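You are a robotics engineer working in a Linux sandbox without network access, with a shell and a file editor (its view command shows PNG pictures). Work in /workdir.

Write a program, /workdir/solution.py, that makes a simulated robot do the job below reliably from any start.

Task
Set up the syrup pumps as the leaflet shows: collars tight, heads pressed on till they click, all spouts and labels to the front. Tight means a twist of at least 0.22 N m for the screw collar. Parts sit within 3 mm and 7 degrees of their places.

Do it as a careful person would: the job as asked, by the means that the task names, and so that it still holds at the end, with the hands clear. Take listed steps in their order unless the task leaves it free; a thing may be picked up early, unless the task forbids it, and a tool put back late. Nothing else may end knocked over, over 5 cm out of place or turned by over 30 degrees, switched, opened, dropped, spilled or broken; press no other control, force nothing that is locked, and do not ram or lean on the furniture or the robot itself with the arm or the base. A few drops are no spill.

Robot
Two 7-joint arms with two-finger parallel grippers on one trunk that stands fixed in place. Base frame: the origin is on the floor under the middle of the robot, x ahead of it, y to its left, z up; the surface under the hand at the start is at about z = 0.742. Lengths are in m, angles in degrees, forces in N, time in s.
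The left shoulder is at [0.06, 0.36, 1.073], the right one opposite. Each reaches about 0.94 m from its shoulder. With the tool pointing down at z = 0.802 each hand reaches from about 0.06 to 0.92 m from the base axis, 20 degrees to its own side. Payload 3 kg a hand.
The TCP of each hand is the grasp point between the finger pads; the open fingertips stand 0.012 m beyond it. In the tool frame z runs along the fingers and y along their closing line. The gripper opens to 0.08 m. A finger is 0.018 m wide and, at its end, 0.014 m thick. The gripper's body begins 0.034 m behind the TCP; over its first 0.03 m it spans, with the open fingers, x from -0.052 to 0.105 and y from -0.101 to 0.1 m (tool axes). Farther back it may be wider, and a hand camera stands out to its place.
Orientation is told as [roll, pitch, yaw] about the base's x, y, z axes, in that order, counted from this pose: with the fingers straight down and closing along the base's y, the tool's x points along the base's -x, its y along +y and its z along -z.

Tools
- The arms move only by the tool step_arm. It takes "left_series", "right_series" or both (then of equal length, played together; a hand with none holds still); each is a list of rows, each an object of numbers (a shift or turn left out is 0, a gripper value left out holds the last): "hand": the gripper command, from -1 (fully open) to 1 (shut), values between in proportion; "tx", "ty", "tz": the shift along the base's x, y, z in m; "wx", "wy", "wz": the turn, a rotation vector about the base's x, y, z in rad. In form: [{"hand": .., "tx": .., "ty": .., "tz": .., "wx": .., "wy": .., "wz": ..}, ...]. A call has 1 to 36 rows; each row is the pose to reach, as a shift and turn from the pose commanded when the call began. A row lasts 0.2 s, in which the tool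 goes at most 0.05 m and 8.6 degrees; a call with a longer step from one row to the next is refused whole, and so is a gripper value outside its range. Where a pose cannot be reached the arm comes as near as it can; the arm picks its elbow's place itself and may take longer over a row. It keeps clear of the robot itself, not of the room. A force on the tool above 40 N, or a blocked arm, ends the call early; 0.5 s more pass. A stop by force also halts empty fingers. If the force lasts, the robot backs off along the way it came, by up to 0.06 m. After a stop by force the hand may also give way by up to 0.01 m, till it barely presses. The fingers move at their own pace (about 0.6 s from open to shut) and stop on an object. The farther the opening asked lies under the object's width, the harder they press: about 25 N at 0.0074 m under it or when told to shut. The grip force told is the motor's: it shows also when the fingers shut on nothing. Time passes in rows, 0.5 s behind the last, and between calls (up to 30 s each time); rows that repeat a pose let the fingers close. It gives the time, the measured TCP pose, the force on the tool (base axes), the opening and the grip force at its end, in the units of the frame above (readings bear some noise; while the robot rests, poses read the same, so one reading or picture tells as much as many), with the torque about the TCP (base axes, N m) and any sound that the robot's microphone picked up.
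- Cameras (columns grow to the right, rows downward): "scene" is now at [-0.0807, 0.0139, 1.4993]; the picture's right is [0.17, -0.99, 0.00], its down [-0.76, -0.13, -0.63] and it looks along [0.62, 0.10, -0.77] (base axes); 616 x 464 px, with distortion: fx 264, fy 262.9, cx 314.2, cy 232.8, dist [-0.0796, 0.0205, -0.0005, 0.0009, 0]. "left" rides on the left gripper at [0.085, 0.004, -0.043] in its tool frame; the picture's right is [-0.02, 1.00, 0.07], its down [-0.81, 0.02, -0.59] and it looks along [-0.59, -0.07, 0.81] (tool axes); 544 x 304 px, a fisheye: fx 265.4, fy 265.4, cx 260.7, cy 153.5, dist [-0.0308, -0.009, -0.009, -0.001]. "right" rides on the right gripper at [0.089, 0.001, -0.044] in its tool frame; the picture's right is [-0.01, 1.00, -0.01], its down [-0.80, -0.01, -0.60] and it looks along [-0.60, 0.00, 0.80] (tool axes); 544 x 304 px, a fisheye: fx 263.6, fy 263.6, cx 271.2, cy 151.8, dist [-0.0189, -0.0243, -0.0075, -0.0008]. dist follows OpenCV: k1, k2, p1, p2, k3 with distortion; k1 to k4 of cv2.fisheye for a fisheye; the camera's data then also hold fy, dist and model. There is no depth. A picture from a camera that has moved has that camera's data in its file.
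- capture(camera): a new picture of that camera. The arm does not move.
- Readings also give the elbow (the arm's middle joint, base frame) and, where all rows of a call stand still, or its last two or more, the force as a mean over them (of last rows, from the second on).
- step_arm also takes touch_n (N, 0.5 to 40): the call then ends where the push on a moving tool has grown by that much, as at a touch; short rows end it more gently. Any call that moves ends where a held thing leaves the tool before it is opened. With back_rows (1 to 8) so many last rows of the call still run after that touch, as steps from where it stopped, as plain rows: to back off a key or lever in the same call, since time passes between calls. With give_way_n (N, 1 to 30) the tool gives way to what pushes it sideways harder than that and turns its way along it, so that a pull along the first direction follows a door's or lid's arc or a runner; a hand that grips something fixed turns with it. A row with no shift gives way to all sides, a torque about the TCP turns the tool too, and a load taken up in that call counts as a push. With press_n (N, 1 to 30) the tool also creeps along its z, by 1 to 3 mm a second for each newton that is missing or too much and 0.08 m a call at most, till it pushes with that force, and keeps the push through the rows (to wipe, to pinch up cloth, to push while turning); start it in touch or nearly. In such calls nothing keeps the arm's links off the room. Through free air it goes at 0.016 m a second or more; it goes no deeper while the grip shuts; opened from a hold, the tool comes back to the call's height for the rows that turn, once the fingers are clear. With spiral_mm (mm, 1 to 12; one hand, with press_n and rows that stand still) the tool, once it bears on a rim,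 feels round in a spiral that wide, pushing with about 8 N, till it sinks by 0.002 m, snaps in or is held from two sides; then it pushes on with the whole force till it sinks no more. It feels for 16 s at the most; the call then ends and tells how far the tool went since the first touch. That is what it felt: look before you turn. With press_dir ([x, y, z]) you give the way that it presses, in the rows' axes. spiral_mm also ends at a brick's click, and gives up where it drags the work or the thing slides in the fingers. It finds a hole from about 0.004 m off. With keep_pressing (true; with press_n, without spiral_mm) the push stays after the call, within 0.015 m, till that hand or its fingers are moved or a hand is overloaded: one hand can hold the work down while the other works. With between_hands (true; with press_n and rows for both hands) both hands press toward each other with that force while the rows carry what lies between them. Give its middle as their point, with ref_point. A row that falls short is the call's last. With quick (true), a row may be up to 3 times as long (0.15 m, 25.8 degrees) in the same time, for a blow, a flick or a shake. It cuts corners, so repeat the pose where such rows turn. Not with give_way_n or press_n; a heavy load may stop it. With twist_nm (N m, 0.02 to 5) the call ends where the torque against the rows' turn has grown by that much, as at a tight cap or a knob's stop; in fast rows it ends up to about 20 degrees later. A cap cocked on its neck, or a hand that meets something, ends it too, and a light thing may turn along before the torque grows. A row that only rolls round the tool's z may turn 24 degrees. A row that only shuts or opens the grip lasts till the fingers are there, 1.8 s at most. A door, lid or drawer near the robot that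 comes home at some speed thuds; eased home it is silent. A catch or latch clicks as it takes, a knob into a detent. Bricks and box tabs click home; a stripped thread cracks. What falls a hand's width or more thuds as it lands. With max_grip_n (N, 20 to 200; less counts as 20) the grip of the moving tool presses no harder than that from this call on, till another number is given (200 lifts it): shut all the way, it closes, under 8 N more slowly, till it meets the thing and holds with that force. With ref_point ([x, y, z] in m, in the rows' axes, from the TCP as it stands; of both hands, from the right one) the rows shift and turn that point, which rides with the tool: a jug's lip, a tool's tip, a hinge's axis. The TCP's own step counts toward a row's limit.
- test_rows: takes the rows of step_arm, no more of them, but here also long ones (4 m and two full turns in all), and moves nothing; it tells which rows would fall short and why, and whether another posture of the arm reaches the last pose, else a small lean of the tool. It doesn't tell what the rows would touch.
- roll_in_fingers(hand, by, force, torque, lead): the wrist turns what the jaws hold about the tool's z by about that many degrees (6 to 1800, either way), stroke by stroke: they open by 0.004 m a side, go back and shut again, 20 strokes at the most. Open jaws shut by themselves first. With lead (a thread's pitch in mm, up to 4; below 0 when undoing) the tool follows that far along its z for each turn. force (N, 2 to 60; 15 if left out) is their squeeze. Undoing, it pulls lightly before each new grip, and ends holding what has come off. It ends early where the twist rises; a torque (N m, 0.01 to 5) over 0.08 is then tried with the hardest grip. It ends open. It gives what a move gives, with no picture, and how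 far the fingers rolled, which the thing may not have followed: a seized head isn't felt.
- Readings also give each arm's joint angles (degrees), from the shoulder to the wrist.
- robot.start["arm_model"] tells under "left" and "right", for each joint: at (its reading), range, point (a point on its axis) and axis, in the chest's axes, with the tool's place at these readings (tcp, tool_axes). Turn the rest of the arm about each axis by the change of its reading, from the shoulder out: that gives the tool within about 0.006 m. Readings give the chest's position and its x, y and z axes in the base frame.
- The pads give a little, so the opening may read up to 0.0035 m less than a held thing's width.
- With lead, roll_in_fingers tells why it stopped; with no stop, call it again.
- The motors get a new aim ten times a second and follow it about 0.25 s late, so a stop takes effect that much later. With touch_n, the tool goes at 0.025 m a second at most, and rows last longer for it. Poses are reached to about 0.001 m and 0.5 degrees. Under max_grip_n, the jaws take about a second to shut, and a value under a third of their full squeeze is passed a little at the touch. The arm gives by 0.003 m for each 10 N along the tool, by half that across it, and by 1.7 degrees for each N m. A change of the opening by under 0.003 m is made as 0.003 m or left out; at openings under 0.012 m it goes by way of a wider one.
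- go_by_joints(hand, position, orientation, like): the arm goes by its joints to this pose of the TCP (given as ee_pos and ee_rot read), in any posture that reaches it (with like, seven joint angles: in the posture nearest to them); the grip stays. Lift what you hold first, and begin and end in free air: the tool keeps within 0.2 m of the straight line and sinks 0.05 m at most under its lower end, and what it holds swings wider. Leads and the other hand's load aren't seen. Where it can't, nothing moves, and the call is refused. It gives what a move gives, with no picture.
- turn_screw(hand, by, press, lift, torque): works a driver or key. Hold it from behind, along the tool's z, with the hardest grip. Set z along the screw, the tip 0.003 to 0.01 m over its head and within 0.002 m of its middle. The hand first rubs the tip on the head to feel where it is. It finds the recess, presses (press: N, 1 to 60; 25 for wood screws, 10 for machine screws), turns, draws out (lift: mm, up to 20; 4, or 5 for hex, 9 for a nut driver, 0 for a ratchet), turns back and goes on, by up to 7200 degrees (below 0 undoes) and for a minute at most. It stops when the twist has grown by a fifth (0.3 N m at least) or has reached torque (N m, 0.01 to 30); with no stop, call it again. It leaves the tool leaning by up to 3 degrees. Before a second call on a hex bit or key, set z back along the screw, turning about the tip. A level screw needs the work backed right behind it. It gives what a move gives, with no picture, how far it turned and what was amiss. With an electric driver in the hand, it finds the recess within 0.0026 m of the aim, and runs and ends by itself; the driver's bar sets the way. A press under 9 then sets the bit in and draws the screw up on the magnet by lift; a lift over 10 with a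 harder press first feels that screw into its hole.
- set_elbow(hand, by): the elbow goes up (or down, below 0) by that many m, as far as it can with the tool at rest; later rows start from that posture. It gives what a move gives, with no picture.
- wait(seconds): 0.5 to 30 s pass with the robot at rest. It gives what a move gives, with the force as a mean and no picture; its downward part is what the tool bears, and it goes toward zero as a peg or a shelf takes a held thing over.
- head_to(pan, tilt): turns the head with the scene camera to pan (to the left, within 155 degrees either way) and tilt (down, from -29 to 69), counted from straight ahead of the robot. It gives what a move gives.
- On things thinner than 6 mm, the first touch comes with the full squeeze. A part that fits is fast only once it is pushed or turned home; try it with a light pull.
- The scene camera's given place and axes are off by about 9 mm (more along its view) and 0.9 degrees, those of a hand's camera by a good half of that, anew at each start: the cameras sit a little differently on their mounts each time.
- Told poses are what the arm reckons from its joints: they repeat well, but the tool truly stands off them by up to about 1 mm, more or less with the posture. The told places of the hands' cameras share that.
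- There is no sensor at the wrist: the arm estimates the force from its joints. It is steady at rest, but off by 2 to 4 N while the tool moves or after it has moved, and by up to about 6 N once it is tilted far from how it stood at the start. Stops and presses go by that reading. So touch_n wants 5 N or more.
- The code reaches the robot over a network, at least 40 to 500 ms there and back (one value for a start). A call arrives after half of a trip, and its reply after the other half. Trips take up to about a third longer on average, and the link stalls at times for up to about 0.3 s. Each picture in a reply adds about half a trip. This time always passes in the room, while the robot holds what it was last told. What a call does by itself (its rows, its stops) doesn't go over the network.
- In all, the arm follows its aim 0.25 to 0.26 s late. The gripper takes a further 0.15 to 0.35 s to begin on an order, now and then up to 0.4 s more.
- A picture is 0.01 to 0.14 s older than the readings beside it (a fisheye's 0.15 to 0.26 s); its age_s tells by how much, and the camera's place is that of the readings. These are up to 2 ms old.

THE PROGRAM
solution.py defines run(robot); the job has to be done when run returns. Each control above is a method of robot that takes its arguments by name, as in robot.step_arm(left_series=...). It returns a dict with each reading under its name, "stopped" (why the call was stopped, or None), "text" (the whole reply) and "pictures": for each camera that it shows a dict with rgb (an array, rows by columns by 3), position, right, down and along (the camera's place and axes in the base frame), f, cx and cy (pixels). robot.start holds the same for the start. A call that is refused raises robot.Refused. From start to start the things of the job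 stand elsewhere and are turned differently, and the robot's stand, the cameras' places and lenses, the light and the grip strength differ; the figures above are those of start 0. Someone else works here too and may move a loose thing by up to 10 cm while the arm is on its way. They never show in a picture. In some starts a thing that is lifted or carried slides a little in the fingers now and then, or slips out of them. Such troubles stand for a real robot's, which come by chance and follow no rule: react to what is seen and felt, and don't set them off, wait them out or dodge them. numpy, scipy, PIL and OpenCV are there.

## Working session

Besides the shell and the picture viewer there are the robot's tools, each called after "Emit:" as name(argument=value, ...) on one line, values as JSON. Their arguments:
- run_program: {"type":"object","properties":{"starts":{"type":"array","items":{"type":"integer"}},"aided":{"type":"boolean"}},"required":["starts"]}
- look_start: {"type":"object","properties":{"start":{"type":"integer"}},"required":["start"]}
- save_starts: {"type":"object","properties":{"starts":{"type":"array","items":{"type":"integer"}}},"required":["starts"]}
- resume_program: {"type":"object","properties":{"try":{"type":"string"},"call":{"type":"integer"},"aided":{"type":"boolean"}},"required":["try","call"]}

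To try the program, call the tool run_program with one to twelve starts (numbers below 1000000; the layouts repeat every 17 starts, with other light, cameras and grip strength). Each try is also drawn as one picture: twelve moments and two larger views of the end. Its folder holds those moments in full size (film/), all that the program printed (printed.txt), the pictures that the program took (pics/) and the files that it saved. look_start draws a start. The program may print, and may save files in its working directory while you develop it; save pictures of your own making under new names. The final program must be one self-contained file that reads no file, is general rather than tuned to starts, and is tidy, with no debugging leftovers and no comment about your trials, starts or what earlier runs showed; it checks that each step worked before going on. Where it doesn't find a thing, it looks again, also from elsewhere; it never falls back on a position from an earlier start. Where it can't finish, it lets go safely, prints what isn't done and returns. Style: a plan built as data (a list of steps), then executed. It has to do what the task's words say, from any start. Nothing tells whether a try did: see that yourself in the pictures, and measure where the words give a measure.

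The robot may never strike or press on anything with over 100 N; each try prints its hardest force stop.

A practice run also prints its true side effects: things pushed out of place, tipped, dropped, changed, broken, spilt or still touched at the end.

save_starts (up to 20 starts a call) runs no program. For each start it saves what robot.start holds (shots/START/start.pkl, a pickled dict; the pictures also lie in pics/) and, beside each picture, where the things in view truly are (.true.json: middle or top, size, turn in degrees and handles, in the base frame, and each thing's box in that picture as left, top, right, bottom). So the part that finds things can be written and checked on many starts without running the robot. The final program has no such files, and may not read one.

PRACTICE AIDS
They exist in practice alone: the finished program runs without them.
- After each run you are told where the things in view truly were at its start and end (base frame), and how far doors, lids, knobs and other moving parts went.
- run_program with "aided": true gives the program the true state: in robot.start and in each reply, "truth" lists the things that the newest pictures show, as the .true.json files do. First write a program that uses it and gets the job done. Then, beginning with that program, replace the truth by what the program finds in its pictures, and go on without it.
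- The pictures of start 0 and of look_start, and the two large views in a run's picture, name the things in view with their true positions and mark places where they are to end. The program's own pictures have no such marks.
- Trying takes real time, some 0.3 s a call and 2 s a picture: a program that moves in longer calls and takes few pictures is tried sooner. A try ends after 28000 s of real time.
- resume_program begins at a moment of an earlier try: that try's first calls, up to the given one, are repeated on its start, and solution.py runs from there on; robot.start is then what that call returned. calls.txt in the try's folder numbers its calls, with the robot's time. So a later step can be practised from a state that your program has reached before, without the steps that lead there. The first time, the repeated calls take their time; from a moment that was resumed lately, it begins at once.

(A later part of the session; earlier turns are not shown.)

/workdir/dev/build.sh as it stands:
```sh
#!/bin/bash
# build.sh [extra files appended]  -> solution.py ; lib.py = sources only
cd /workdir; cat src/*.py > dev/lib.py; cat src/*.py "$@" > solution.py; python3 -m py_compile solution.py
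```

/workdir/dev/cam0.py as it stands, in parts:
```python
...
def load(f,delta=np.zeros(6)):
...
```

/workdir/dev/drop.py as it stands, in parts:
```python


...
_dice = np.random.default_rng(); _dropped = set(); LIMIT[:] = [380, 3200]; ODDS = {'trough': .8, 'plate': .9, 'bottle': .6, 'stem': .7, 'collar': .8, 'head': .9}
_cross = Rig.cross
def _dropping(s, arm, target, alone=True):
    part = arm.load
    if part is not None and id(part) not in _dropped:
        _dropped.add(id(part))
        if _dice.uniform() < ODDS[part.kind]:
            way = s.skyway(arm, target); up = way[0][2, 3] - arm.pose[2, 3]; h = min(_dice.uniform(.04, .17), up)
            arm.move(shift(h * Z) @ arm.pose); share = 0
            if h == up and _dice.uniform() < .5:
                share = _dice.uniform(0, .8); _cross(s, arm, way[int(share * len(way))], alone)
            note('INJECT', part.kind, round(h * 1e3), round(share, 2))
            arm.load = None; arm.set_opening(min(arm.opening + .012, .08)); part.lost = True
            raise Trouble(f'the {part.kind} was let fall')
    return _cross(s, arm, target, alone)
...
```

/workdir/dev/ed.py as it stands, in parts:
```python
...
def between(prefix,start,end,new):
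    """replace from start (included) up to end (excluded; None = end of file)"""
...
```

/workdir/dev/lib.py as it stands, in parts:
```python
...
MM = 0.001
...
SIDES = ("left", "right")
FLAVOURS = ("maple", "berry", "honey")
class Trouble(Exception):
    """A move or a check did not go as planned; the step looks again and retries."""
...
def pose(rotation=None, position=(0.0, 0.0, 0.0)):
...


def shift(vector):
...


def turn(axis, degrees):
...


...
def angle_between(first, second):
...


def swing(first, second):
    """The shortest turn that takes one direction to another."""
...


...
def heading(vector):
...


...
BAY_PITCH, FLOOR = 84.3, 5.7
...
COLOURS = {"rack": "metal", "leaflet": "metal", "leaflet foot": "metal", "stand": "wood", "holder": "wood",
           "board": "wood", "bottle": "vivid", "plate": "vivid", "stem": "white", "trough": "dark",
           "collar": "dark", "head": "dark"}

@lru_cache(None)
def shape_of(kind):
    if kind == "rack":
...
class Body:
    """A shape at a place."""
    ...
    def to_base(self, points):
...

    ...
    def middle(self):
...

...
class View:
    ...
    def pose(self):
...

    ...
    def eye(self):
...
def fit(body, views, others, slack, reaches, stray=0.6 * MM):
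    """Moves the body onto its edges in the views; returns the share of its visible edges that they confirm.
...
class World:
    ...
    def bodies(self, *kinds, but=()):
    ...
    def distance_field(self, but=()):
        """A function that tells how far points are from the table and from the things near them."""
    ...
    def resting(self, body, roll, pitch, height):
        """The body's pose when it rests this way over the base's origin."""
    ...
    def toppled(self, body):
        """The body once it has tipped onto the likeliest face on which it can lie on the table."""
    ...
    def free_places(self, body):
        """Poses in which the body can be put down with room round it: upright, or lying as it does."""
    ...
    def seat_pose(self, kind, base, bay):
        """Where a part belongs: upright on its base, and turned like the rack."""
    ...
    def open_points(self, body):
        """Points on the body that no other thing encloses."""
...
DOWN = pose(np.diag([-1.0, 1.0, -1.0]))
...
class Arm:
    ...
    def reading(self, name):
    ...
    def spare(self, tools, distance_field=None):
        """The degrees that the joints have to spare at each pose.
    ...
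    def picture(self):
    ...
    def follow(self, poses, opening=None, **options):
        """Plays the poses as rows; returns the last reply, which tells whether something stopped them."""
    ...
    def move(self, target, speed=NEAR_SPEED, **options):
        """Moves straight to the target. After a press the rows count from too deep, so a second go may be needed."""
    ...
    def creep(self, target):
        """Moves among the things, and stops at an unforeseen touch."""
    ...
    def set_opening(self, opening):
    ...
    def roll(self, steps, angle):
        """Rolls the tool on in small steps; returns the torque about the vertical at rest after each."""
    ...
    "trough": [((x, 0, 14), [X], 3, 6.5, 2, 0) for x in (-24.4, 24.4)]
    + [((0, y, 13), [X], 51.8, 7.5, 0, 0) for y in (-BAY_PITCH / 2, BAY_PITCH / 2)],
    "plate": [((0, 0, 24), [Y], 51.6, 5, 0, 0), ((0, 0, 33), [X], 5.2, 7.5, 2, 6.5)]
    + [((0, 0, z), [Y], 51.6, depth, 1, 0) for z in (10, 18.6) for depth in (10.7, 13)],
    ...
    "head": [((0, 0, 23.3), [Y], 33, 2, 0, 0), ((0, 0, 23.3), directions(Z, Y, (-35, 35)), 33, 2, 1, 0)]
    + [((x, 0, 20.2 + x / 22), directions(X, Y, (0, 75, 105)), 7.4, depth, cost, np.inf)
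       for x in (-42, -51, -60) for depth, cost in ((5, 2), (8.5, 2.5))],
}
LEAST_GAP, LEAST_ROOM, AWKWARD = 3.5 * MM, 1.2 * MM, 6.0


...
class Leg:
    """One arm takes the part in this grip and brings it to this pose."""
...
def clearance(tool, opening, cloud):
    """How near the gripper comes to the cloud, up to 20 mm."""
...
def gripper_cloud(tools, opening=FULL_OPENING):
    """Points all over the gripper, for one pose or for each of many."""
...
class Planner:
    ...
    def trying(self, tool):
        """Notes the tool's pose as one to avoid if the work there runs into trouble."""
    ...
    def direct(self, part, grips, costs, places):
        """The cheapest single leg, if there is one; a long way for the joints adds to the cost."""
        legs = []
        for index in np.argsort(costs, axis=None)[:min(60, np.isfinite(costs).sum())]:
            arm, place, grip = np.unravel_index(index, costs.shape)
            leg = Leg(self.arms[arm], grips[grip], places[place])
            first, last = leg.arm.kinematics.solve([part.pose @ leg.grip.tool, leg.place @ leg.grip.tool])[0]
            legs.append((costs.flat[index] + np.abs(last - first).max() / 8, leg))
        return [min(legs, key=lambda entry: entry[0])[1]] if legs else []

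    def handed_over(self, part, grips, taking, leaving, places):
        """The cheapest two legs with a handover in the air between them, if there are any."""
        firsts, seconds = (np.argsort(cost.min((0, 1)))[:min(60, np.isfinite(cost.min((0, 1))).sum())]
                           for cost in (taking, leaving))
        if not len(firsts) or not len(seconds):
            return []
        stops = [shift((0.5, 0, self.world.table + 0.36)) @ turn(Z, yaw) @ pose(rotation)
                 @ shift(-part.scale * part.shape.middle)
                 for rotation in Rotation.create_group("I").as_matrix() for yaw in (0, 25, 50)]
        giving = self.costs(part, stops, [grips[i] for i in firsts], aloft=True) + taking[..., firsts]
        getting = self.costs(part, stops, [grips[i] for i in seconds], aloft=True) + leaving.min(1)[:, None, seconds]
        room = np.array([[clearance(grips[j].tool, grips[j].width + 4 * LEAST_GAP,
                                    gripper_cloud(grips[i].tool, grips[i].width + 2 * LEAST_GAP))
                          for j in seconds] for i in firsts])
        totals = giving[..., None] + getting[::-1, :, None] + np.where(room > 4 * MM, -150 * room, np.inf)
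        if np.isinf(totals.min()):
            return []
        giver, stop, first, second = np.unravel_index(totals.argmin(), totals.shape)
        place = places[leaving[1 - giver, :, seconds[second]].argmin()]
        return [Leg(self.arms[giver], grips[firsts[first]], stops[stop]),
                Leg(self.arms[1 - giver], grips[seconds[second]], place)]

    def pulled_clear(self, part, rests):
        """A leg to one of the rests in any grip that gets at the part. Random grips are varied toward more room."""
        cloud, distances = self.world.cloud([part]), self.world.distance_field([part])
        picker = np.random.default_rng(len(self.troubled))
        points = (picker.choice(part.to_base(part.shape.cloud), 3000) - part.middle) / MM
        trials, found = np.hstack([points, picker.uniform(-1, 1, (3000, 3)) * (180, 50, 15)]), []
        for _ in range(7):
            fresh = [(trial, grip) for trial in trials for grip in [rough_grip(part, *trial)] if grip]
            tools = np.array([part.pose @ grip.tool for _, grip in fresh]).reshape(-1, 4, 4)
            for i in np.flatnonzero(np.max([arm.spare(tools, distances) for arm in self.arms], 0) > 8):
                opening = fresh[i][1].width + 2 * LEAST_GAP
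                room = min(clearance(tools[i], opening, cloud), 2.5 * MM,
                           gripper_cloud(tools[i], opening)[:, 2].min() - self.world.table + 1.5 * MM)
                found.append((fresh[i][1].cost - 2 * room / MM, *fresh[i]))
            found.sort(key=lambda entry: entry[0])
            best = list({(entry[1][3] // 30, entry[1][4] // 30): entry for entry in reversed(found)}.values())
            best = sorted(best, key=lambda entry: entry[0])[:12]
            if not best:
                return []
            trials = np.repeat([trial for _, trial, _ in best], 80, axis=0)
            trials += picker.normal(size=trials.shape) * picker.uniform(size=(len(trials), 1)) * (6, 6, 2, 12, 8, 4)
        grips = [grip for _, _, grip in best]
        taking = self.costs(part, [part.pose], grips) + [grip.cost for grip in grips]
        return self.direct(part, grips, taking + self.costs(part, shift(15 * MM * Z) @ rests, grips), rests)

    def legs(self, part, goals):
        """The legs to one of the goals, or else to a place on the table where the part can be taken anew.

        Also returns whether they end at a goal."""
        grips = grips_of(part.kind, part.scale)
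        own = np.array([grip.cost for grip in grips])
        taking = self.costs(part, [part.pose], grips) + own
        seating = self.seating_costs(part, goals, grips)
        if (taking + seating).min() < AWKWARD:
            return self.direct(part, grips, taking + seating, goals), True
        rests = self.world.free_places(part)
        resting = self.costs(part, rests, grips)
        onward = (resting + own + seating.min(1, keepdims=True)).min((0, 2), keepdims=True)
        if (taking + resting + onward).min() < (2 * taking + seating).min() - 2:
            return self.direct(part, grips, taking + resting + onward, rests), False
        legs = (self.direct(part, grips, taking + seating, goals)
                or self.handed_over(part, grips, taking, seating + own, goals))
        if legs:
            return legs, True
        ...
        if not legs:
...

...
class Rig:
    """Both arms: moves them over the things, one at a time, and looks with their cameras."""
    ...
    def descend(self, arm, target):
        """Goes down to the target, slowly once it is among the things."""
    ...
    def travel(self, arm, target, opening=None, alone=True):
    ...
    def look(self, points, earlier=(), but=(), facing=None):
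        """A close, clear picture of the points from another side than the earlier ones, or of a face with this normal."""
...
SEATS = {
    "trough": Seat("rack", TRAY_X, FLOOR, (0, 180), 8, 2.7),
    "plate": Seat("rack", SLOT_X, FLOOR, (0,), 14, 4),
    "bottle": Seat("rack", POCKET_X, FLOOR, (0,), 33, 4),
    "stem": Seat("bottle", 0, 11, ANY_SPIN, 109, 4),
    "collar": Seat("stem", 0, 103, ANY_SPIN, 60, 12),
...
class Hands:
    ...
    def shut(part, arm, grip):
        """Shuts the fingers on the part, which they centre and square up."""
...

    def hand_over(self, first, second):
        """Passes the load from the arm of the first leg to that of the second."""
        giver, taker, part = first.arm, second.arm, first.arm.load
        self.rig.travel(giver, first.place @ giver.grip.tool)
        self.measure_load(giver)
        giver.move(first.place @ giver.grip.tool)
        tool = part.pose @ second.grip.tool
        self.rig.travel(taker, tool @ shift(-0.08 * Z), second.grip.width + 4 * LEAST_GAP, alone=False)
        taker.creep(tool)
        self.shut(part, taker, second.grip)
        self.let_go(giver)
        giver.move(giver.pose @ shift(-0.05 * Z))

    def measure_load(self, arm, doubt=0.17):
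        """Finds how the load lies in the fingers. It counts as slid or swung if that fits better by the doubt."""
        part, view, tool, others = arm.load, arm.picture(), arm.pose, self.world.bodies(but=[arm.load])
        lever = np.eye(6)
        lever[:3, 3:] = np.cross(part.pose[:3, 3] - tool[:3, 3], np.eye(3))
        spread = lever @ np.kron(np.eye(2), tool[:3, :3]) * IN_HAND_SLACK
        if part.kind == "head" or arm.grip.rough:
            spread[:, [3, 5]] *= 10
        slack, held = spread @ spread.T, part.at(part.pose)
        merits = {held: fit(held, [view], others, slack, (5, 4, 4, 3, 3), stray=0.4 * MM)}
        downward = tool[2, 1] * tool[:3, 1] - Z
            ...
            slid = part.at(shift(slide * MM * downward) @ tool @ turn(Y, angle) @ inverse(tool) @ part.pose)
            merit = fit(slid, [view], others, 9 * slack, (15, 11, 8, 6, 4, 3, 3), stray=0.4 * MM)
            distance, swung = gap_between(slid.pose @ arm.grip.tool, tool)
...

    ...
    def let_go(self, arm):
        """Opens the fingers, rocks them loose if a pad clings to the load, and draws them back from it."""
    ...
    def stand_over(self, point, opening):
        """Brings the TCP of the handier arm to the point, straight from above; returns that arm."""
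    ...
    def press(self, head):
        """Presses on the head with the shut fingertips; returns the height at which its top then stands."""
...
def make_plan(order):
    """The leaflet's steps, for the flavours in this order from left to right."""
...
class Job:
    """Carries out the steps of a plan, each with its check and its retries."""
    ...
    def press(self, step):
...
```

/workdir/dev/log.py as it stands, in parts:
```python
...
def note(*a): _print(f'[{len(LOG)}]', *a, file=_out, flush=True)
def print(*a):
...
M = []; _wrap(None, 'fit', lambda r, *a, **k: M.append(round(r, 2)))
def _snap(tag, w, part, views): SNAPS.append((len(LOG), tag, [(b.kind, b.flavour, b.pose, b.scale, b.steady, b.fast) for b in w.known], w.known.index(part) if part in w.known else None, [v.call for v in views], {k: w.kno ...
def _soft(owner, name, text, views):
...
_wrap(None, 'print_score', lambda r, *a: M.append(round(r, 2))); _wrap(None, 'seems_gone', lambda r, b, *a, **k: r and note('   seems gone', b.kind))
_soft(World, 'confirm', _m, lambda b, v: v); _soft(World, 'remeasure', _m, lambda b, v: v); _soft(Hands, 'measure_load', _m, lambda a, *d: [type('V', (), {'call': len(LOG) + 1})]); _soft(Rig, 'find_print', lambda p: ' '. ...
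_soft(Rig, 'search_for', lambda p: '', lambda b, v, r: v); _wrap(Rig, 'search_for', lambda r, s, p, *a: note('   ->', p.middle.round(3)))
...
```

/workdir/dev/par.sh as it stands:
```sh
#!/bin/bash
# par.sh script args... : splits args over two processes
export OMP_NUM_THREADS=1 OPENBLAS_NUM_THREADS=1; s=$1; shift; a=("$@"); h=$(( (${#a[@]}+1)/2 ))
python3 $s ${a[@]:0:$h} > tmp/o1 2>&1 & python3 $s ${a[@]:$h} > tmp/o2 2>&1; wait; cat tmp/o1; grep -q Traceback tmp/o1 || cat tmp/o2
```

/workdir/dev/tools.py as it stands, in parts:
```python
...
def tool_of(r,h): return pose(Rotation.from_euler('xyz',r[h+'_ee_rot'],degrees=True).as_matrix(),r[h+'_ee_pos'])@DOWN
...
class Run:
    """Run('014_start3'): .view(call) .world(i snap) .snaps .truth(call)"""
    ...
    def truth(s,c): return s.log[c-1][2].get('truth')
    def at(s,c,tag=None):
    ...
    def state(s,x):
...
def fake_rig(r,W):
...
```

```bash
cd /workdir && dev/e <<'E'
between('55','    + [((x, 0, 20.2 + x / 22)','}\nLEAST_GAP','''    + [((0, 0, 13.3), [Z], 26.7, depth, 1, np.inf) for depth in (9, 12)]
    + [((x, 0, 20.2 + x / 22), [Y], 7.4, 4, 2, np.inf) for x in (-40, -55)],
''')
between('55','    def handed_over','    def pulled_clear','''    def meeting(self, part, giver, grips):
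        """The handiest pose in the air for passing the part from the one grip to the other, with its cost."""
        facing = swing(grips[1].tool[:3, 2] - grips[0].tool[:3, 2], self.arms[giver].outward * Y)
        stops = [shift((0.5, 0, self.world.table + 0.36)) @ turn(Z, yaw) @ turn(Y, roll) @ facing
                 @ shift(-part.scale * part.shape.middle) for yaw in (-15, 0, 15) for roll in range(0, 360, 15)]
        costs = self.costs(part, stops, grips, aloft=True)
        totals = costs[giver, :, 0] + costs[1 - giver, :, 1]
        return stops[totals.argmin()], totals.min()

    def handed_over(self, part, grips, taking, leaving, places):
        """The cheapest two legs with a handover in the air between them, if there are any."""
        costs, options = taking[:, 0, :, None] + leaving.min(1)[::-1, None], []
        for pair in np.argwhere(np.isfinite(costs).any(0)):
            room = room_between(*(grips[i] for i in pair))
            costs[:, pair[0], pair[1]] += -300 * room if room > 4 * MM else np.inf
        for giver, first, second in cheapest(costs, 40):
            stop, cost = self.meeting(part, giver, [grips[first], grips[second]])
            options.append((costs[giver, first, second] + cost, Leg(self.arms[giver], grips[first], stop),
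                            Leg(self.arms[1 - giver], grips[second], places[leaving[1 - giver, :, second].argmin()])))
        cost, *legs = min(options, key=lambda option: option[0], default=[np.inf])
        return legs if cost < np.inf else []

''')
sub('55','''        for index in np.argsort(costs, axis=None)[:min(60, np.isfinite(costs).sum())]:
            arm, place, grip = np.unravel_index(index, costs.shape)
''','''        for arm, place, grip in cheapest(costs, 60):
''')
sub('55','legs.append((costs.flat[index] + ','legs.append((costs[arm, place, grip] + ')
sub('55','''@lru_cache(None)
def grips_of''','''def room_between(giving, getting):
    """How near two grippers come to each other when they hold the same part in these grips."""
    return clearance(getting.tool, getting.width + 4 * LEAST_GAP, gripper_cloud(giving.tool, giving.width + 2 * LEAST_GAP))


def cheapest(costs, count):
    """The indices of the lowest finite costs."""
    order = np.argsort(costs, axis=None)[:min(count, np.isfinite(costs).sum())]
    return zip(*np.unravel_index(order, costs.shape))


@lru_cache(None)
def grips_of''')
sub('55','''        rests = self.world.free_places(part)
        resting''','''        useful = np.flatnonzero(np.isfinite(np.minimum(taking, seating)).any((0, 1)))
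        grips, own, taking, seating = [grips[i] for i in useful], own[useful], taking[..., useful], seating[..., useful]
        rests = self.world.free_places(part)
        resting''')
between('70','    def hand_over','        lever = np.eye(6)','''    def hand_over(self, first, second):
        """Passes the load from the arm of the first leg to that of the second."""
        giver, taker, part = first.arm, second.arm, first.arm.load
        approach = second.grip.tool @ shift(-0.08 * Z)
        self.rig.travel(giver, first.place @ giver.grip.tool)
        self.measure_load(giver)
        giver.move(first.place @ giver.grip.tool)
        self.rig.travel(taker, part.pose @ approach, second.grip.width + 4 * LEAST_GAP, alone=False)
        self.measure_load(giver, doubt=0.04, views=[taker.picture()])
        with self.planner.trying(first.place @ first.grip.tool):
            if room_between(giver.grip, second.grip) < 0:
                raise Trouble(f"the {part.kind} has turned too far in the fingers")
            taker.move(part.pose @ approach)
            taker.creep(part.pose @ second.grip.tool)
            self.shut(part, taker, second.grip)
        self.let_go(giver)
        giver.move(giver.pose @ shift(-0.05 * Z))

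    def measure_load(self, arm, doubt=0.17, views=()):
        """Finds how the load lies in the fingers. It counts as slid or swung if that fits better by the doubt."""
        part, views, tool = arm.load, [arm.picture(), *views], arm.pose
        others = self.world.bodies(but=[part]) + [views[0].fingers]
''')
sub('70','fit(held, [view], others','fit(held, views, others')
sub('70','fit(slid, [view], others','fit(slid, views, others')
E
cat > tmp/th.py <<'E'
import sys; sys.path.insert(0,'/workdir/dev')
from tools import *
for kind in sys.argv[1:]:
  r=Run('025_start18'); W,p,v=r.at(1421,'remeasure'); rig=fake_rig(r,W); m=p.middle
  if kind!='head':
    W,_,_=r.state([x for x in r.snaps if x[1]=='step'][{'plate':1,'bottle':4,'stem':7,'collar':10,'trough':0}[kind]]); rig=fake_rig(r,W); p=W.bodies(kind)[0]; m=W.free_places(p)[0][:3,3]
  goal=W.seat_pose(kind,max(W.bodies(SEATS[kind].base),key=lambda b:b.middle[1]),0)
  for rest in {'head':[(75,-7),(180,0)],'plate':[(0,90),(0,-90),(180,0)],'bottle':[(0,90),(90,0)],'stem':[(0,83)],'collar':[(0,90)],'trough':[(0,90),(0,180)]}[kind]:
    for yaw in range(10,360,90):
      p.pose=shift(m*(1,1,0))@turn(Z,yaw)@W.resting(p,*rest,0); p.pose=W.toppled(p).pose; t=time.process_time()
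      try: legs,ok=rig.planner.legs(p,[goal@turn(Z,s) for s in SEATS[kind].spins])
      except Trouble as e: print(e); continue
      print(kind,rest,yaw,ok,[(l.arm.side,round(l.grip.width*1e3),round(angle_between((l.place@l.grip.tool)[:3,2],-Z))) for l in legs],'take lean',round(angle_between((p.pose@legs[0].grip.tool)[:3,2],-Z)),'up',legs[-1].place[2,2].round(1),len(legs)>1 and round(room_between(*[l.grip for l in legs])*1e3),'%.0fs'%(time.process_time()-t))
E
dev/par.sh tmp/th.py head trough stem plate bottle collar
```

```text
head (75, -7) 10 True [('left', 26, 66), ('right', 32, 45)] take lean 27 up 1.0 9 7s
head (75, -7) 100 True [('left', 26, 67), ('right', 32, 45)] take lean 40 up 1.0 11 7s
head (75, -7) 190 True [('left', 26, 65), ('right', 32, 45)] take lean 17 up 1.0 5 7s
head (75, -7) 280 True [('left', 26, 66), ('right', 32, 45)] take lean 27 up 1.0 9 7s
head (180, 0) 10 False [('left', 7, 90), ('right', 32, 0)] take lean 0 up 1.0 20 14s
head (180, 0) 100 False [('left', 7, 90), ('right', 32, 0)] take lean 0 up 1.0 20 14s
head (180, 0) 190 False [('left', 7, 90), ('right', 32, 0)] take lean 0 up 1.0 20 12s
head (180, 0) 280 False [('left', 7, 90), ('right', 32, 0)] take lean 0 up 1.0 20 12s
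trough (0, 90) 10 False [('right', 18, 5)] take lean 5 up 0.0 False 16s
trough (0, 90) 100 False [('right', 19, 2)] take lean 2 up 0.0 False 16s
trough (0, 90) 190 False [('right', 19, 2)] take lean 2 up 0.0 False 15s
trough (0, 90) 280 False [('right', 19, 0)] take lean 0 up 0.0 False 15s
trough (0, 180) 10 True [('right', 50, 90), ('left', 50, 0)] take lean 0 up 1.0 20 9s
trough (0, 180) 100 True [('right', 50, 90), ('left', 50, 0)] take lean 0 up 1.0 20 9s
trough (0, 180) 190 True [('right', 50, 90), ('left', 50, 0)] take lean 0 up 1.0 20 9s
trough (0, 180) 280 True [('right', 50, 90), ('left', 50, 0)] take lean 0 up 1.0 20 8s
stem (0, 83) 10 True [('right', 14, 60)] take lean 24 up 1.0 False 6s
stem (0, 83) 100 True [('right', 14, 60)] take lean 24 up 1.0 False 7s
stem (0, 83) 190 False [('right', 14, 7)] take lean 10 up 0.1 False 7s
stem (0, 83) 280 False [('right', 14, 7)] take lean 10 up 0.1 False 7s
plate (0, 90) 10 True [('right', 50, 61), ('left', 5, 0)] take lean 15 up 1.0 20 7s
plate (0, 90) 100 True [('right', 50, 61), ('left', 5, 0)] take lean 15 up 1.0 18 7s
plate (0, 90) 190 True [('right', 50, 45), ('left', 5, 0)] take lean 0 up 1.0 11 5s
plate (0, 90) 280 True [('right', 50, 45), ('left', 5, 0)] take lean 0 up 1.0 11 5s
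plate (0, -90) 10 True [('right', 50, 60), ('left', 5, 0)] take lean 0 up 1.0 11 5s
plate (0, -90) 100 True [('right', 50, 60), ('left', 5, 0)] take lean 0 up 1.0 11 5s
plate (0, -90) 190 True [('right', 50, 68), ('left', 5, 0)] take lean 15 up 1.0 20 7s
plate (0, -90) 280 True [('right', 50, 68), ('left', 5, 0)] take lean 15 up 1.0 18 7s
plate (180, 0) 10 True [('right', 50, 90), ('left', 5, 0)] take lean 0 up 1.0 20 14s
plate (180, 0) 100 True [('right', 50, 90), ('left', 5, 0)] take lean 0 up 1.0 20 14s
plate (180, 0) 190 True [('right', 50, 90), ('left', 5, 0)] take lean 0 up 1.0 20 15s
plate (180, 0) 280 True [('right', 50, 90), ('left', 5, 0)] take lean 0 up 1.0 20 15s
bottle (0, 90) 10 False [('right', 54, 60)] take lean 30 up 1.0 False 4s
bottle (0, 90) 100 False [('right', 54, 45)] take lean 45 up 1.0 False 4s
bottle (0, 90) 190 False [('right', 54, 75)] take lean 15 up 1.0 False 3s
bottle (0, 90) 280 False [('right', 54, 75)] take lean 15 up 1.0 False 4s
bottle (90, 0) 10 False [('right', 54, 0)] take lean 0 up 0.0 False 4s
bottle (90, 0) 100 False [('right', 54, 0)] take lean 0 up 0.0 False 4s
bottle (90, 0) 190 False [('right', 54, 0)] take lean 0 up 0.0 False 4s
bottle (90, 0) 280 False [('right', 54, 0)] take lean 0 up 0.0 False 4s
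collar (0, 90) 10 True [('left', 42, 90)] take lean 5 up 1.0 False 8s
collar (0, 90) 100 True [('left', 42, 75)] take lean 16 up 1.0 False 7s
collar (0, 90) 190 True [('left', 42, 75)] take lean 16 up 1.0 False 7s
collar (0, 90) 280 False [('right', 42, 5)] take lean 5 up -0.0 False 8s
```

```bash
cd /workdir && ls dev tmp/*.py | tr '\n' ' '; sed -n 1150,1160p runs/025_start11/calls.txt | cut -c1-120; dev/p <<'E'
d=pickle.load(open('/workdir/runs/025_start11/log.pkl','rb')); print(d['refused'],[(i+1,l[0]) for i,l in enumerate(d['log'])][1149:1157])
E
```

```text
tmp/c.py tmp/col.py tmp/k.py tmp/lf.py tmp/mkcal.py tmp/o1.py tmp/ov.py tmp/ov2.py tmp/rackfit.py tmp/show.py tmp/t.py tmp/t2.py tmp/tc.py tmp/tf.py tmp/th.py tmp/tl.py tmp/tm.py tmp/tp.py tmp/tp2.py tmp/tpr.py tmp/tr.py tmp/ts.py tmp/ts2.py  dev: C L S ba.py ba0.py base0.py build.sh cam0.py drop.py e ed.py exp1.py exp2.py exp3.py exp4.py exp5.py exp6.py exp_base.py lib.py log.py mont.py ortho.py p par.sh survey1.py tools.py v.py w.py 1150 2556.1 s go_by_joints
1151 2556.2 s capture
1152 2564.3 s go_by_joints
1153 2564.4 s capture
1154 2572.6 s go_by_joints
1155 2573.8 s step_arm
1156 2573.9 s capture
1157 2577.9 s go_by_joints
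1158 2578.0 s capture
1159 2580.1 s go_by_joints
1160 2581.6 s step_arm
[] [(1150, 'go_by_joints'), (1151, 'capture'), (1152, 'go_by_joints'), (1153, 'capture'), (1154, 'go_by_joints'), (1155, 'step_arm'), (1156, 'capture'), (1157, 'go_by_joints')]
```

```bash
cd /workdir && cat > dev/resume.py <<'E'


# ---- development resume harness: tmp/resume.txt holds lines "run call steps"; the one whose arm poses match is revived
_logged_run = run
def run(robot):
    cur = dict(robot.start); best = None
    for line in open('/workdir/tmp/resume.txt'):
        name, call, steps = line.split(); d = pickle.load(open(f'/workdir/runs/{name}/log.pkl', 'rb')); r = dict(d['start'])
        for l in d['log'][:int(call)]: r.update(l[2])
        miss = sum(np.linalg.norm(np.subtract(r[h + '_ee_pos'], cur.get(h + '_ee_pos', r[h + '_ee_pos']))) for h in SIDES) + abs(r['t'] - cur['t']) / 1000
        if best is None or miss < best[0]: best = miss, d, int(call), int(steps), r, name
    _, d, call, steps, r, name = best; note('resumed', name, call)
    snap = [x for x in d['snaps'] if x[0] <= call][-1]
    class Robot:
        start = d['start']; Refused = robot.Refused
        def __getattr__(s, n): return getattr(robot, n)
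    def prepare(job):
        rig, W = job.rig, job.world; rig.link.readings.update(r); rig.link.call('wait', seconds=.5)
        W.table, W.scale, W.outline, W.bare = d['world']; W.table_slack = 1e-6
        W.known = [Body(k, shape_of(k), p, sc, COLOURS[k], f, *rest) for k, f, p, sc, *rest in snap[2]]
        for a, h in zip(rig.arms, d['homes']): a.aim = a.pose; a.home = h; a.mount.error, a.mount.table_tint = d['mounts'][a.side]; a.mount.known = True
        job.chosen = {k: W.known[i] for k, i in snap[5].items()}
        current = [l for l in open(f'/workdir/runs/{name}/log.txt') if ' STEP ' in l and int(l[1:l.index(']')]) <= call][-1]
        plan = make_plan(FLAVOURS); first = [str(s) in current for s in plan].index(True)
        if snap[1] == 'recovered': job.part(plan[first].kind, plan[first].bay, plan[first].flavour).lost = True
        return plan[first:first + steps]
    Job.prepare = prepare
    _logged_run(Robot())
E
dev/e <<'E'
sub('dev/log.py','b.steady, b.fast) for b in w.known','b.steady, b.fast, b.lost, b.tint) for b in w.known')
sub('dev/log.py',"lambda a, *d: [type","lambda a, *d, **k: [type")
sub('55','''    + [((0, y, 13), [X], 51.8, 7.5, 0, 0) for y in (-BAY_PITCH / 2, BAY_PITCH / 2)],''','''    + [((0, y, 13), [X], 51.8, 7.5, 0, 0) for y in (-BAY_PITCH / 2, BAY_PITCH / 2)]
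    + [((x, 0, 9.5), [Z], 19, 3, 2, np.inf) for x in (-24.4, 24.4)],''')
sub('dev/drop.py',"""            note('INJECT'""","""            if part.kind in TIPPED:
                spot = s.world.free_places(part)[0][:3, 3] * (1, 1, 0) + (s.world.table + TIPPED[part.kind][0]) * Z
                tools = [shift(spot) @ turn(Z, y) @ turn(*TIPPED[part.kind][1:]) @ arm.grip.tool for y in range(0, 360, 20)]
                s.travel = lambda a, t: (_cross(s, a, t), s.descend(a, t)); s.travel(arm, tools[np.argmax(arm.spare(tools, s.world.distance_field([part])) + _dice.uniform(0, 25, 18))]); del s.travel
            note('INJECT'""")
sub('dev/drop.py',"_cross = Rig.cross","TIPPED = {}\n_cross = Rig.cross")
E
echo "025_start11 1153 6" > tmp/resume.txt; printf "\nTIPPED['head'] = (0.085, X, 58); ODDS['head'] = 1\n" > tmp/x.py; dev/build.sh dev/log.py dev/drop.py dev/resume.py tmp/x.py
```

```text
(no output)
```

Emit:
resume_program(try="025_start11", call=1153, aided=true)

```text
start 11: the program ran to its end; ended at 3219 s after 300 calls; force stops 0; side effects: none; picture: runs/026_start11/film.png
truly, at the start (base frame, m): drip trough middle [0.501, 0.092, 0.749], turned 88.0 degrees; maple plate middle [0.567, -0.257, 0.763], turned -85.0 degrees; maple bottle middle [0.484, 0.347, 0.798], turned -52.0 degrees; pump stem middle [0.775, -0.145, 0.822], turned 83.0 degrees; berry plate middle [0.561, -0.193, 0.763], turned 97.0 degrees; berry bottle middle [0.556, 0.525, 0.798], turned 118.0 degrees; pump stem middle [0.745, -0.194, 0.822], turned -53.0 degrees; honey plate middle [0.574, -0.333, 0.763], turned -85.0 degrees; honey bottle middle [0.514, 0.25, 0.798], turned 87.0 degrees; pump stem middle [0.714, -0.242, 0.822], turned -71.0 degrees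; screw collar middle [0.47, -0.132, 0.75], turned -26.0 degrees; pump head middle [0.672, 0.485, 0.764], turned -136.0 degrees; screw collar middle [0.456, -0.212, 0.75], turned -174.0 degrees; pump head middle [0.673, 0.38, 0.764], turned -43.0 degrees; screw collar middle [0.478, -0.3, 0.75], turned 24.0 degrees; pump head middle [0.709, 0.293, 0.764], turned 49.0 degrees
truly, at the end (base frame, m): drip trough middle [0.587, 0.097, 0.755], turned 91.0 degrees; maple plate middle [0.625, 0.179, 0.764], turned -89.0 degrees; maple bottle middle [0.675, 0.179, 0.804], turned -89.0 degrees; pump stem middle [0.679, 0.016, 0.832], turned 74.0 degrees; berry plate middle [0.626, 0.096, 0.764], turned -88.0 degrees; berry bottle middle [0.677, 0.098, 0.804], turned -89.0 degrees; pump stem middle [0.677, 0.099, 0.832], turned -51.0 degrees; honey plate middle [0.628, 0.015, 0.764], turned -89.0 degrees; honey bottle middle [0.678, 0.016, 0.804], turned -89.0 degrees; pump stem middle [0.675, 0.179, 0.832], turned -72.0 degrees; screw collar middle [0.677, 0.098, 0.86], turned -46.0 degrees; pump head middle [0.644, 0.179, 0.91], turned -90.0 degrees; screw collar middle [0.675, 0.179, 0.86], turned -102.0 degrees; pump head middle [0.645, 0.099, 0.906], turned -91.0 degrees; screw collar middle [0.678, 0.016, 0.86], turned 71.0 degrees; pump head middle [0.648, 0.016, 0.91], turned -89.0 degrees
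All steps are done.
```

```bash
cd /workdir && grep -v "step_arm\|go_by\|confirm True\|recovered" runs/026_start11/log.txt | cut -c1-175 | head -70
```

```text
[0] resumed 025_start11 1153
[1] STEP seat the head (bay 1) t 2566 cpu 2
[6]    legs [('left', 32, 0, 'lean', 0, [0.675, 0.179, 0.898])] True from [0.672 0.485 0.765]
[17] INJECT head 152 0
[18] ## seat the head (bay 1): the head was let fall
[30]    remeasure True 0.35 0.39 moved 0.6 0.7 err -0.6 -0.1 0.5 yaw -0 tilt 0/0
[48]    search_for   moved 82.2 133.6 err -1.5 -0.9 0.8 yaw -0 tilt 75/75
[48]    -> [ 0.501 -0.021  0.751]
[56]    remeasure True 0.71 0.71 moved 0.1 0.2 err -1.5 -0.9 0.8 yaw -0 tilt 75/75
[56]    legs [('right', 26, 1, 'lean', 52, [0.52, -0.023, 1.087]), ('left', 32, 1, 'lean', 15, [0.674, 0.179, 0.898])] True from [ 0.501 -0.021  0.751]
[65]    measure_load  0.48 0.48 0.5 max 0.56 moved 0.2 0.4 err -0.9 -1.3 -0.2 yaw 1 tilt 44/44
[71]    measure_load  0.64 0.64 0.33 max 0.65 moved 0.7 1.0 err -1.1 -0.8 0.1 yaw -0 tilt 44/44
[80]    measure_load  0.57 0.6 0.22 max 0.6 moved 1.2 1.4 err -0.4 -0.2 0.9 yaw 0 tilt 1/1
[83]    lowered [ 0.4 -0.2  6.3]
[97]    remeasure True 0.6 0.62 moved 2.7 0.7 err -0.6 -0.6 0.6 yaw 0 tilt 0/0
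[97] STEP press the head (bay 1) t 2783 cpu 39
[97] STEP seat the head (bay 2) t 2783 cpu 39
[102]    legs [('left', 32, 0, 'lean', 0, [0.676, 0.098, 0.898])] True from [0.673 0.38  0.765]
[114] INJECT head 120 0
[115] ## seat the head (bay 2): the head was let fall
[127]    remeasure True 0.35 0.34 moved 0.2 1.8 err -0.0 -0.3 0.5 yaw -0 tilt 0/0
[143]    search_for   moved 76.3 133.6 err 0.1 -0.6 0.8 yaw -0 tilt 75/75
[143]    -> [ 0.516 -0.028  0.751]
[151]    remeasure True 0.72 0.75 moved 0.2 0.1 err 0.1 -0.3 0.8 yaw -0 tilt 75/75
[151]    legs [('left', 26, 1, 'lean', 62, [0.479, 0.024, 1.112]), ('right', 32, 1, 'lean', 15, [0.676, 0.098, 0.898])] True from [ 0.516 -0.027  0.751]
[161]    measure_load  0.54 0.57 0.65 max 0.65 moved 0.5 0.8 err -0.1 -0.1 0.5 yaw -1 tilt 48/47
[166]    measure_load  0.68 0.67 0.45 max 0.69 moved 0.2 0.0 err 0.1 -0.1 0.2 yaw 0 tilt 48/47
[177]    measure_load  0.52 0.52 0.31 max 0.52 moved 0.6 1.2 err -0.1 -0.4 0.2 yaw 0 tilt 1/2
[180]    lowered [ 0.1 -0.1  6.7]
[194]    remeasure True 0.57 0.57 moved 1.6 1.0 err -0.5 0.1 0.6 yaw 0 tilt 0/0
[194] STEP press the head (bay 2) t 3015 cpu 71
[194] STEP seat the head (bay 3) t 3015 cpu 71
[203]    legs [('left', 32, 0, 'lean', 0, [0.678, 0.016, 0.898])] True from [0.709 0.293 0.765]
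[213] INJECT head 113 0
[214] ## seat the head (bay 3): the head was let fall
[228]    remeasure True 0.41 0.41 moved 0.3 0.8 err 0.0 -0.0 0.5 yaw -0 tilt 0/0
[244]    search_for   moved 86.9 59.9 err -0.0 -0.5 1.0 yaw -0 tilt 6/5
[244]    -> [ 0.572 -0.07   0.752]
[252]    remeasure True 0.74 0.74 0.42 moved 0.6 0.2 err 0.4 -0.1 0.9 yaw 0 tilt 5/5
[252]    legs [('right', 32, 0, 'lean', 0, [0.678, 0.016, 0.898])] True from [ 0.572 -0.07   0.752]
[264]    measure_load  0.63 0.66 0.58 max 0.66 moved 0.4 0.3 err -1.4 -0.3 0.4 yaw 0 tilt 0/0
[267]    lowered [0.1 0.1 7.5]
[281]    remeasure True 0.62 0.62 moved 1.7 0.3 err -0.8 -0.7 0.6 yaw -0 tilt 0/0
[281] STEP press the head (bay 3) t 3212 cpu 94
[285] ## All steps are done.
[285] END cpu 94
```

```bash
cd /workdir && dev/p <<'E'
import os
for f in sorted(glob.glob('/workdir/runs/0[12]*/log.pkl')):
    n=f.split('/')[-2]
    if n<'019': continue
    d=pickle.load(open(f,'rb')); L=d['log']; s=d['world'][1]; out=[]
    for i,(name,k,r) in enumerate(L):
        if k.get('press_n',0)>=25:
            h='left' if 'left_series' in k else 'right'; p=np.array(r[h+'_ee_pos']); p0=np.array(L[i-1][2][h+'_ee_pos'])
            hs=[]
            for nn,kk,rr in L[i+1:]:
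                if nn=='capture' and rr.get('truth'):
                    H=[t for t in rr['truth'] if 'head' in t['name'] and 'pump' in t['name'] and np.linalg.norm(t['centre']-p)<.045]; S=[t for t in rr['truth'] if 'pump stem' in t['name'] and np.linalg.norm((t['centre']-p)[:2])<.02]
                    if H and S: hs.append(round((H[0]['foot_top_z'][1]-S[0]['foot_top_z'][1])*1e3/s,1))
            out.append(f"{hs[:1]+hs[-1:]} dz{(p-p0)[2]*1e3:.1f} F{r[h+'_wrist_force'][2]:.0f} {'S' if 'snap' in str(r.get('heard')) else '-'}")
    if out: print(n,round(s,3),' | '.join(out))
E
```

```text
019_start3 0.985 [np.float64(15.2), np.float64(15.2)] dz-6.7 F30 S | [np.float64(15.2), np.float64(15.2)] dz-5.9 F30 S | [np.float64(15.2), np.float64(15.2)] dz-6.4 F29 S
020_start0 0.998 [np.float64(15.0), np.float64(15.0)] dz-6.2 F29 S | [np.float64(15.0), np.float64(15.0)] dz-6.7 F30 S | [np.float64(15.0), np.float64(15.0)] dz-8.1 F31 S
020_start1 0.966 [np.float64(15.5), np.float64(15.5)] dz-6.3 F29 S
020_start2 1.029 [np.float64(15.5), np.float64(18.5)] dz-7.2 F28 S
020_start4 1.015 [np.float64(14.8), np.float64(14.8)] dz-5.8 F30 S | [np.float64(15.8), np.float64(15.8)] dz-4.6 F29 S | [np.float64(14.8), np.float64(14.8)] dz-8.3 F30 S
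020_start6 0.919 [np.float64(15.2), np.float64(15.2)] dz-6.4 F30 S | [np.float64(15.2), np.float64(15.2)] dz-4.7 F29 S | [np.float64(14.1), np.float64(14.1)] dz-6.9 F29 S
020_start7 0.914 [np.float64(15.3), np.float64(15.3)] dz-6.5 F30 S | [np.float64(15.3), np.float64(15.3)] dz-8.2 F29 S | [np.float64(15.3), np.float64(15.3)] dz-7.3 F29 S
020_start8 0.94 [np.float64(16.0), np.float64(16.0)] dz-6.6 F29 S | [np.float64(16.0), np.float64(16.0)] dz-5.6 F29 S
020_start9 0.966 [np.float64(15.5), np.float64(15.5)] dz-7.1 F31 S | [np.float64(15.5), np.float64(15.5)] dz-6.6 F28 S | [np.float64(15.5), np.float64(15.5)] dz-6.6 F29 S
021_start10 0.93 [np.float64(15.1), np.float64(15.1)] dz-6.7 F30 S | [np.float64(20.4), np.float64(20.4)] dz-3.6 F29 S | [np.float64(15.1), np.float64(15.1)] dz-6.9 F30 S
021_start14 0.952 [np.float64(14.7), np.float64(14.7)] dz-5.8 F28 S | [np.float64(15.8), np.float64(15.8)] dz-5.9 F29 S | [np.float64(15.8), np.float64(15.8)] dz-5.7 F30 S
021_start15 0.899 [np.float64(20.0), np.float64(20.0)] dz-8.6 F29 S | [np.float64(14.5), np.float64(14.5)] dz-7.1 F28 S | [np.float64(14.5), np.float64(14.5)] dz-6.6 F30 S
021_start16 0.899 [np.float64(15.6), np.float64(15.6)] dz-9.2 F28 S | [np.float64(15.6), np.float64(15.6)] dz-7.2 F30 S
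025_start11 0.976 [np.float64(15.4), np.float64(15.4)] dz-6.3 F30 S | [np.float64(21.5), np.float64(21.5)] dz-6.0 F30 S
025_start12 1.024 [np.float64(14.7), np.float64(14.7)] dz-6.7 F29 S | [np.float64(16.6), np.float64(16.6)] dz-6.2 F31 S
025_start13 0.901 [np.float64(15.5), np.float64(15.5)] dz-7.1 F32 S | [np.float64(18.9), np.float64(18.9)] dz-7.1 F29 S | [np.float64(15.5), np.float64(15.5)] dz-8.3 F30 S
025_start18 0.967 [np.float64(15.5), np.float64(15.5)] dz-7.4 F30 S
025_start19 1.028 [np.float64(15.6), np.float64(15.6)] dz-6.3 F29 S | [np.float64(15.6), np.float64(15.6)] dz-6.5 F29 S
025_start33 0.9 [np.float64(15.5), np.float64(15.5)] dz-6.9 F30 S | [np.float64(15.5), np.float64(15.5)] dz-4.4 F31 S | [np.float64(15.5), np.float64(15.5)] dz-4.7 F31 S
026_start11 0.976 [np.float64(15.4), np.float64(15.4)] dz-5.9 F29 S | [np.float64(15.4), np.float64(18.4)] dz-7.6 F29 S | [np.float64(15.4), np.float64(15.4)] dz-7.4 F31 S
```

```bash
cd /workdir && dev/p <<'E'
for n in ['026_start11','021_start10','021_start15','025_start11','025_start13','020_start2']:
    d=pickle.load(open(f'/workdir/runs/{n}/log.pkl','rb')); L=d['log']; s=d['world'][1]
    for i,(name,k,r) in enumerate(L):
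        if k.get('press_n',0)>=25:
            h='left' if 'left_series' in k else 'right'; p=np.array(r[h+'_ee_pos']); hs=[]
            for j,(nn,kk,rr) in enumerate(L[i+1:]):
                if nn=='capture' and rr.get('truth'):
                    H=[t for t in rr['truth'] if 'pump head' in t['name'] and np.linalg.norm(t['centre']-p)<.045]; S=[t for t in rr['truth'] if 'pump stem' in t['name'] and np.linalg.norm((t['centre']-p)[:2])<.02]
                    if H and S:
                        e=(H[0]['tilt'],H[0]['yaw'],((np.subtract(H[0]['centre'],S[0]['centre']))*1e3).round().tolist(),S[0]['tilt'])
                        if not hs or hs[-1][1][:2]!=e[:2]: hs.append((i+j+2,e))
            print(n,i+1,'F',r[h+'_wrist_force'],'rot',r[h+'_ee_rot'],*hs[:4])
E
```

```text
026_start11 84 F [-5.5, -1.5, 29.3] rot [-0.3, -16.1, -35.1] (91, (0, -90.0, [-31.0, 0.0, 78.0], 0))
026_start11 181 F [-3.3, -3.8, 29.4] rot [0.4, -15.5, -35.3] (188, (0, -90.0, [-31.0, -1.0, 78.0], 0)) (222, (9, -91.0, [-32.0, 0.0, 74.0], 0))
026_start11 268 F [-6.0, -4.1, 30.8] rot [0.2, -0.4, 0.6] (275, (0, -89.0, [-31.0, 0.0, 78.0], 0))
021_start10 736 F [-4.1, 1.3, 30.4] rot [0.0, -0.9, 10.8] (743, (0, -79.0, [-29.0, -6.0, 73.0], 0))
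021_start10 768 F [-6.5, 2.5, 29.3] rot [-2.6, 6.0, 7.4] (775, (3, -80.0, [-29.0, -4.0, 76.0], 0))
021_start10 892 F [-2.1, -8.7, 29.6] rot [-0.2, -0.4, 11.1] (899, (0, -79.0, [-29.0, -6.0, 74.0], 0))
021_start15 830 F [-3.6, 1.8, 29.0] rot [-0.1, 5.4, 0.6] (837, (3, -85.0, [-28.0, -3.0, 73.0], 0))
021_start15 864 F [-5.1, 5.1, 28.5] rot [-0.4, -15.9, 5.0] (871, (0, -85.0, [-29.0, -3.0, 71.0], 0))
021_start15 942 F [-3.3, 2.6, 29.6] rot [1.8, 0.8, -176.1] (949, (0, -87.0, [-29.0, -1.0, 71.0], 0))
025_start11 1214 F [-7.7, 0.5, 30.2] rot [-0.3, -0.6, 2.2] (1221, (1, -88.0, [-31.0, -1.0, 78.0], 0))
025_start11 1286 F [-6.2, 2.0, 29.5] rot [1.0, -0.7, 1.7] (1293, (5, -89.0, [-30.0, -1.0, 81.0], 0))
025_start13 1410 F [-6.7, 3.9, 32.3] rot [-0.4, -0.5, -28.9] (1417, (0, -84.0, [-29.0, -3.0, 72.0], 0))
025_start13 1496 F [-5.1, -4.1, 29.0] rot [1.0, -0.3, 5.2] (1503, (3, -85.0, [-29.0, -3.0, 74.0], 0))
025_start13 1613 F [-5.2, 4.5, 30.4] rot [2.9, -44.7, -140.9] (1620, (0, -84.0, [-29.0, -3.0, 72.0], 0))
020_start2 1685 F [-5.2, 1.0, 28.5] rot [-0.2, -0.2, 7.8] (1692, (0, -82.0, [-33.0, -4.0, 82.0], 0)) (2049, (3, -84.0, [-33.0, -3.0, 81.0], 0)) (2651, (5, -84.0, [-34.0, -3.0, 81.0], 0)) (2680, (7, -84.0, [-34.0, -3.0, 80.0], 0))
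```

```bash
cd /workdir && dev/p <<'E'
r=Run('026_start11'); W,p,v=r.at(194,'remeasure')
for c in range(182,226):
    n,k,d=r.log[c-1]
    if n=='capture':
        print(c,[(t['tilt']) for t in d['truth'] if 'pump head' in t['name'] and abs(t['centre'][1]-.098)<.01],end=' ')
    else:
        h=k.get('hand') or ('left' if 'left_series' in k else 'right'); cl=clearance(tool_of(d,h),d[h+'_width'],p.to_base(p.shape.cloud))
        if cl<.015: print('\n',c,n,h,d[h+'_ee_pos'],d[h+'_wrist_force'],round(cl*1e3))
print()
r=Run('020_start2'); last=None
for c in r.caps:
    if c>1690:
        H=[t for t in r.truth(c) or [] if 'pump head' in t['name'] and t['centre'][2]>.88 and abs(t['yaw']+83)<4]
        if H and (H[0]['tilt']!=last or c%9==0): print(c,round(r.log[c-1][2]['t']),H[0]['tilt'],end=' | '); last=H[0]['tilt']
E
```

```text
 182 step_arm right [0.6771, 0.0995, 0.9218] [0.8, 0.1, 0.4] 8

 183 step_arm right [0.6695, 0.1027, 0.929] [0.2, 0.3, -0.1] 7

 184 step_arm right [0.6705, 0.1038, 0.9492] [0.3, -0.4, 0.0] 12
188 [0] 190 [0] 192 [0] 194 [0] 200 [0] 203 [0] 207 [0] 
 213 step_arm left [0.5276, -0.0503, 0.8389] [0.2, -1.5, -0.3] -33

 214 step_arm left [0.5275, -0.0504, 0.8391] [0.1, -1.6, -0.3] -33

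 215 step_arm left [0.5274, -0.0504, 0.8393] [0.1, -1.6, -0.3] -33
222 [9] 224 [9] Traceback (most recent call last):
  File "/workdir/tmp/_s8861.py", line 15, in <module>
    if H and (H[0]['tilt']!=last or c%9==0): print(c,round(r.log[c-1][2]['t']),H[0]['tilt'],end=' | '); last=H[0]['tilt']
                                                           ~~~~~~~~~~~~~^^^^^
KeyError: 't'
```

```bash
cd /workdir && echo "025_start11 1299 1" > tmp/resume.txt && dev/L 025_start11 1296 1302 100 && cat > tmp/x.py <<'E'

def _exp(job, plan):
    rig, W, H = job.rig, job.world, job.hands; head = job.part('head', 1); stem = job.part('stem', 1)
    def show(tag):
        rig.look(W.open_points(head), (), [head])
        T = TRUTH['t']; p = head.pose[:3, 3]
        h = min((t for t in T if 'pump head' in t['name']), key=lambda t: np.linalg.norm(t['centre'] - head.middle)); s = min((t for t in T if 'pump stem' in t['name']), key=lambda t: np.linalg.norm(t['centre'] - p))
        c = min((t for t in T if 'collar' in t['name']), key=lambda t: np.linalg.norm(t['centre'] - p))
        _print(tag, h['centre'], h['yaw'], h['tilt'], h['foot_top_z'], 'stem', s['centre'], s['yaw'], s['tilt'], 'collar', c['yaw'])
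    show('before')
    z = H.press(head); _print('pressed', z, head.fast); show('after press')
    for angle in (25, -25):
        arm = H.stand_over(head.to_base(23.3 * MM * Z) + 2 * MM * Z + .03 * Z, .046)
        tool = shift(head.to_base(23.3 * MM * Z) + 2 * MM * Z) @ turn(Z, heading(head.pose[:3, 0])) @ DOWN
        arm.move(shift(.03 * Z) @ tool); arm.creep(tool); arm.set_opening(0); _print('w', arm.opening)
        _print('torques', np.round(arm.roll(5, angle / 5), 2)); head.pose = head.pose @ turn(Z, -angle)
        if angle < 0:
            t = arm.aim
            for k in (1, 2, 3): arm.follow([shift(k * .0007 * Z) @ t] * 3); _print('pull', arm.pose[2, 3].round(4), arm.reading('wrist_force'))
            arm.follow([t] * 2)
        arm.set_opening(.046); arm.move(shift(.03 * Z) @ arm.aim); show('after turn')
    plan.clear()
Job.execute = _exp
E
dev/build.sh dev/log.py dev/resume.py tmp/x.py
```

```text
[1299] remeasure True 0.33 0.56 moved 2.9 4.6 err 0.1 0.1 1.1 yaw 0 tilt 5/5
[1299] STEP press head (bay 2) t 2864 cpu 322
[1299] STEP seat head (bay 3) t 2864 cpu 322
```

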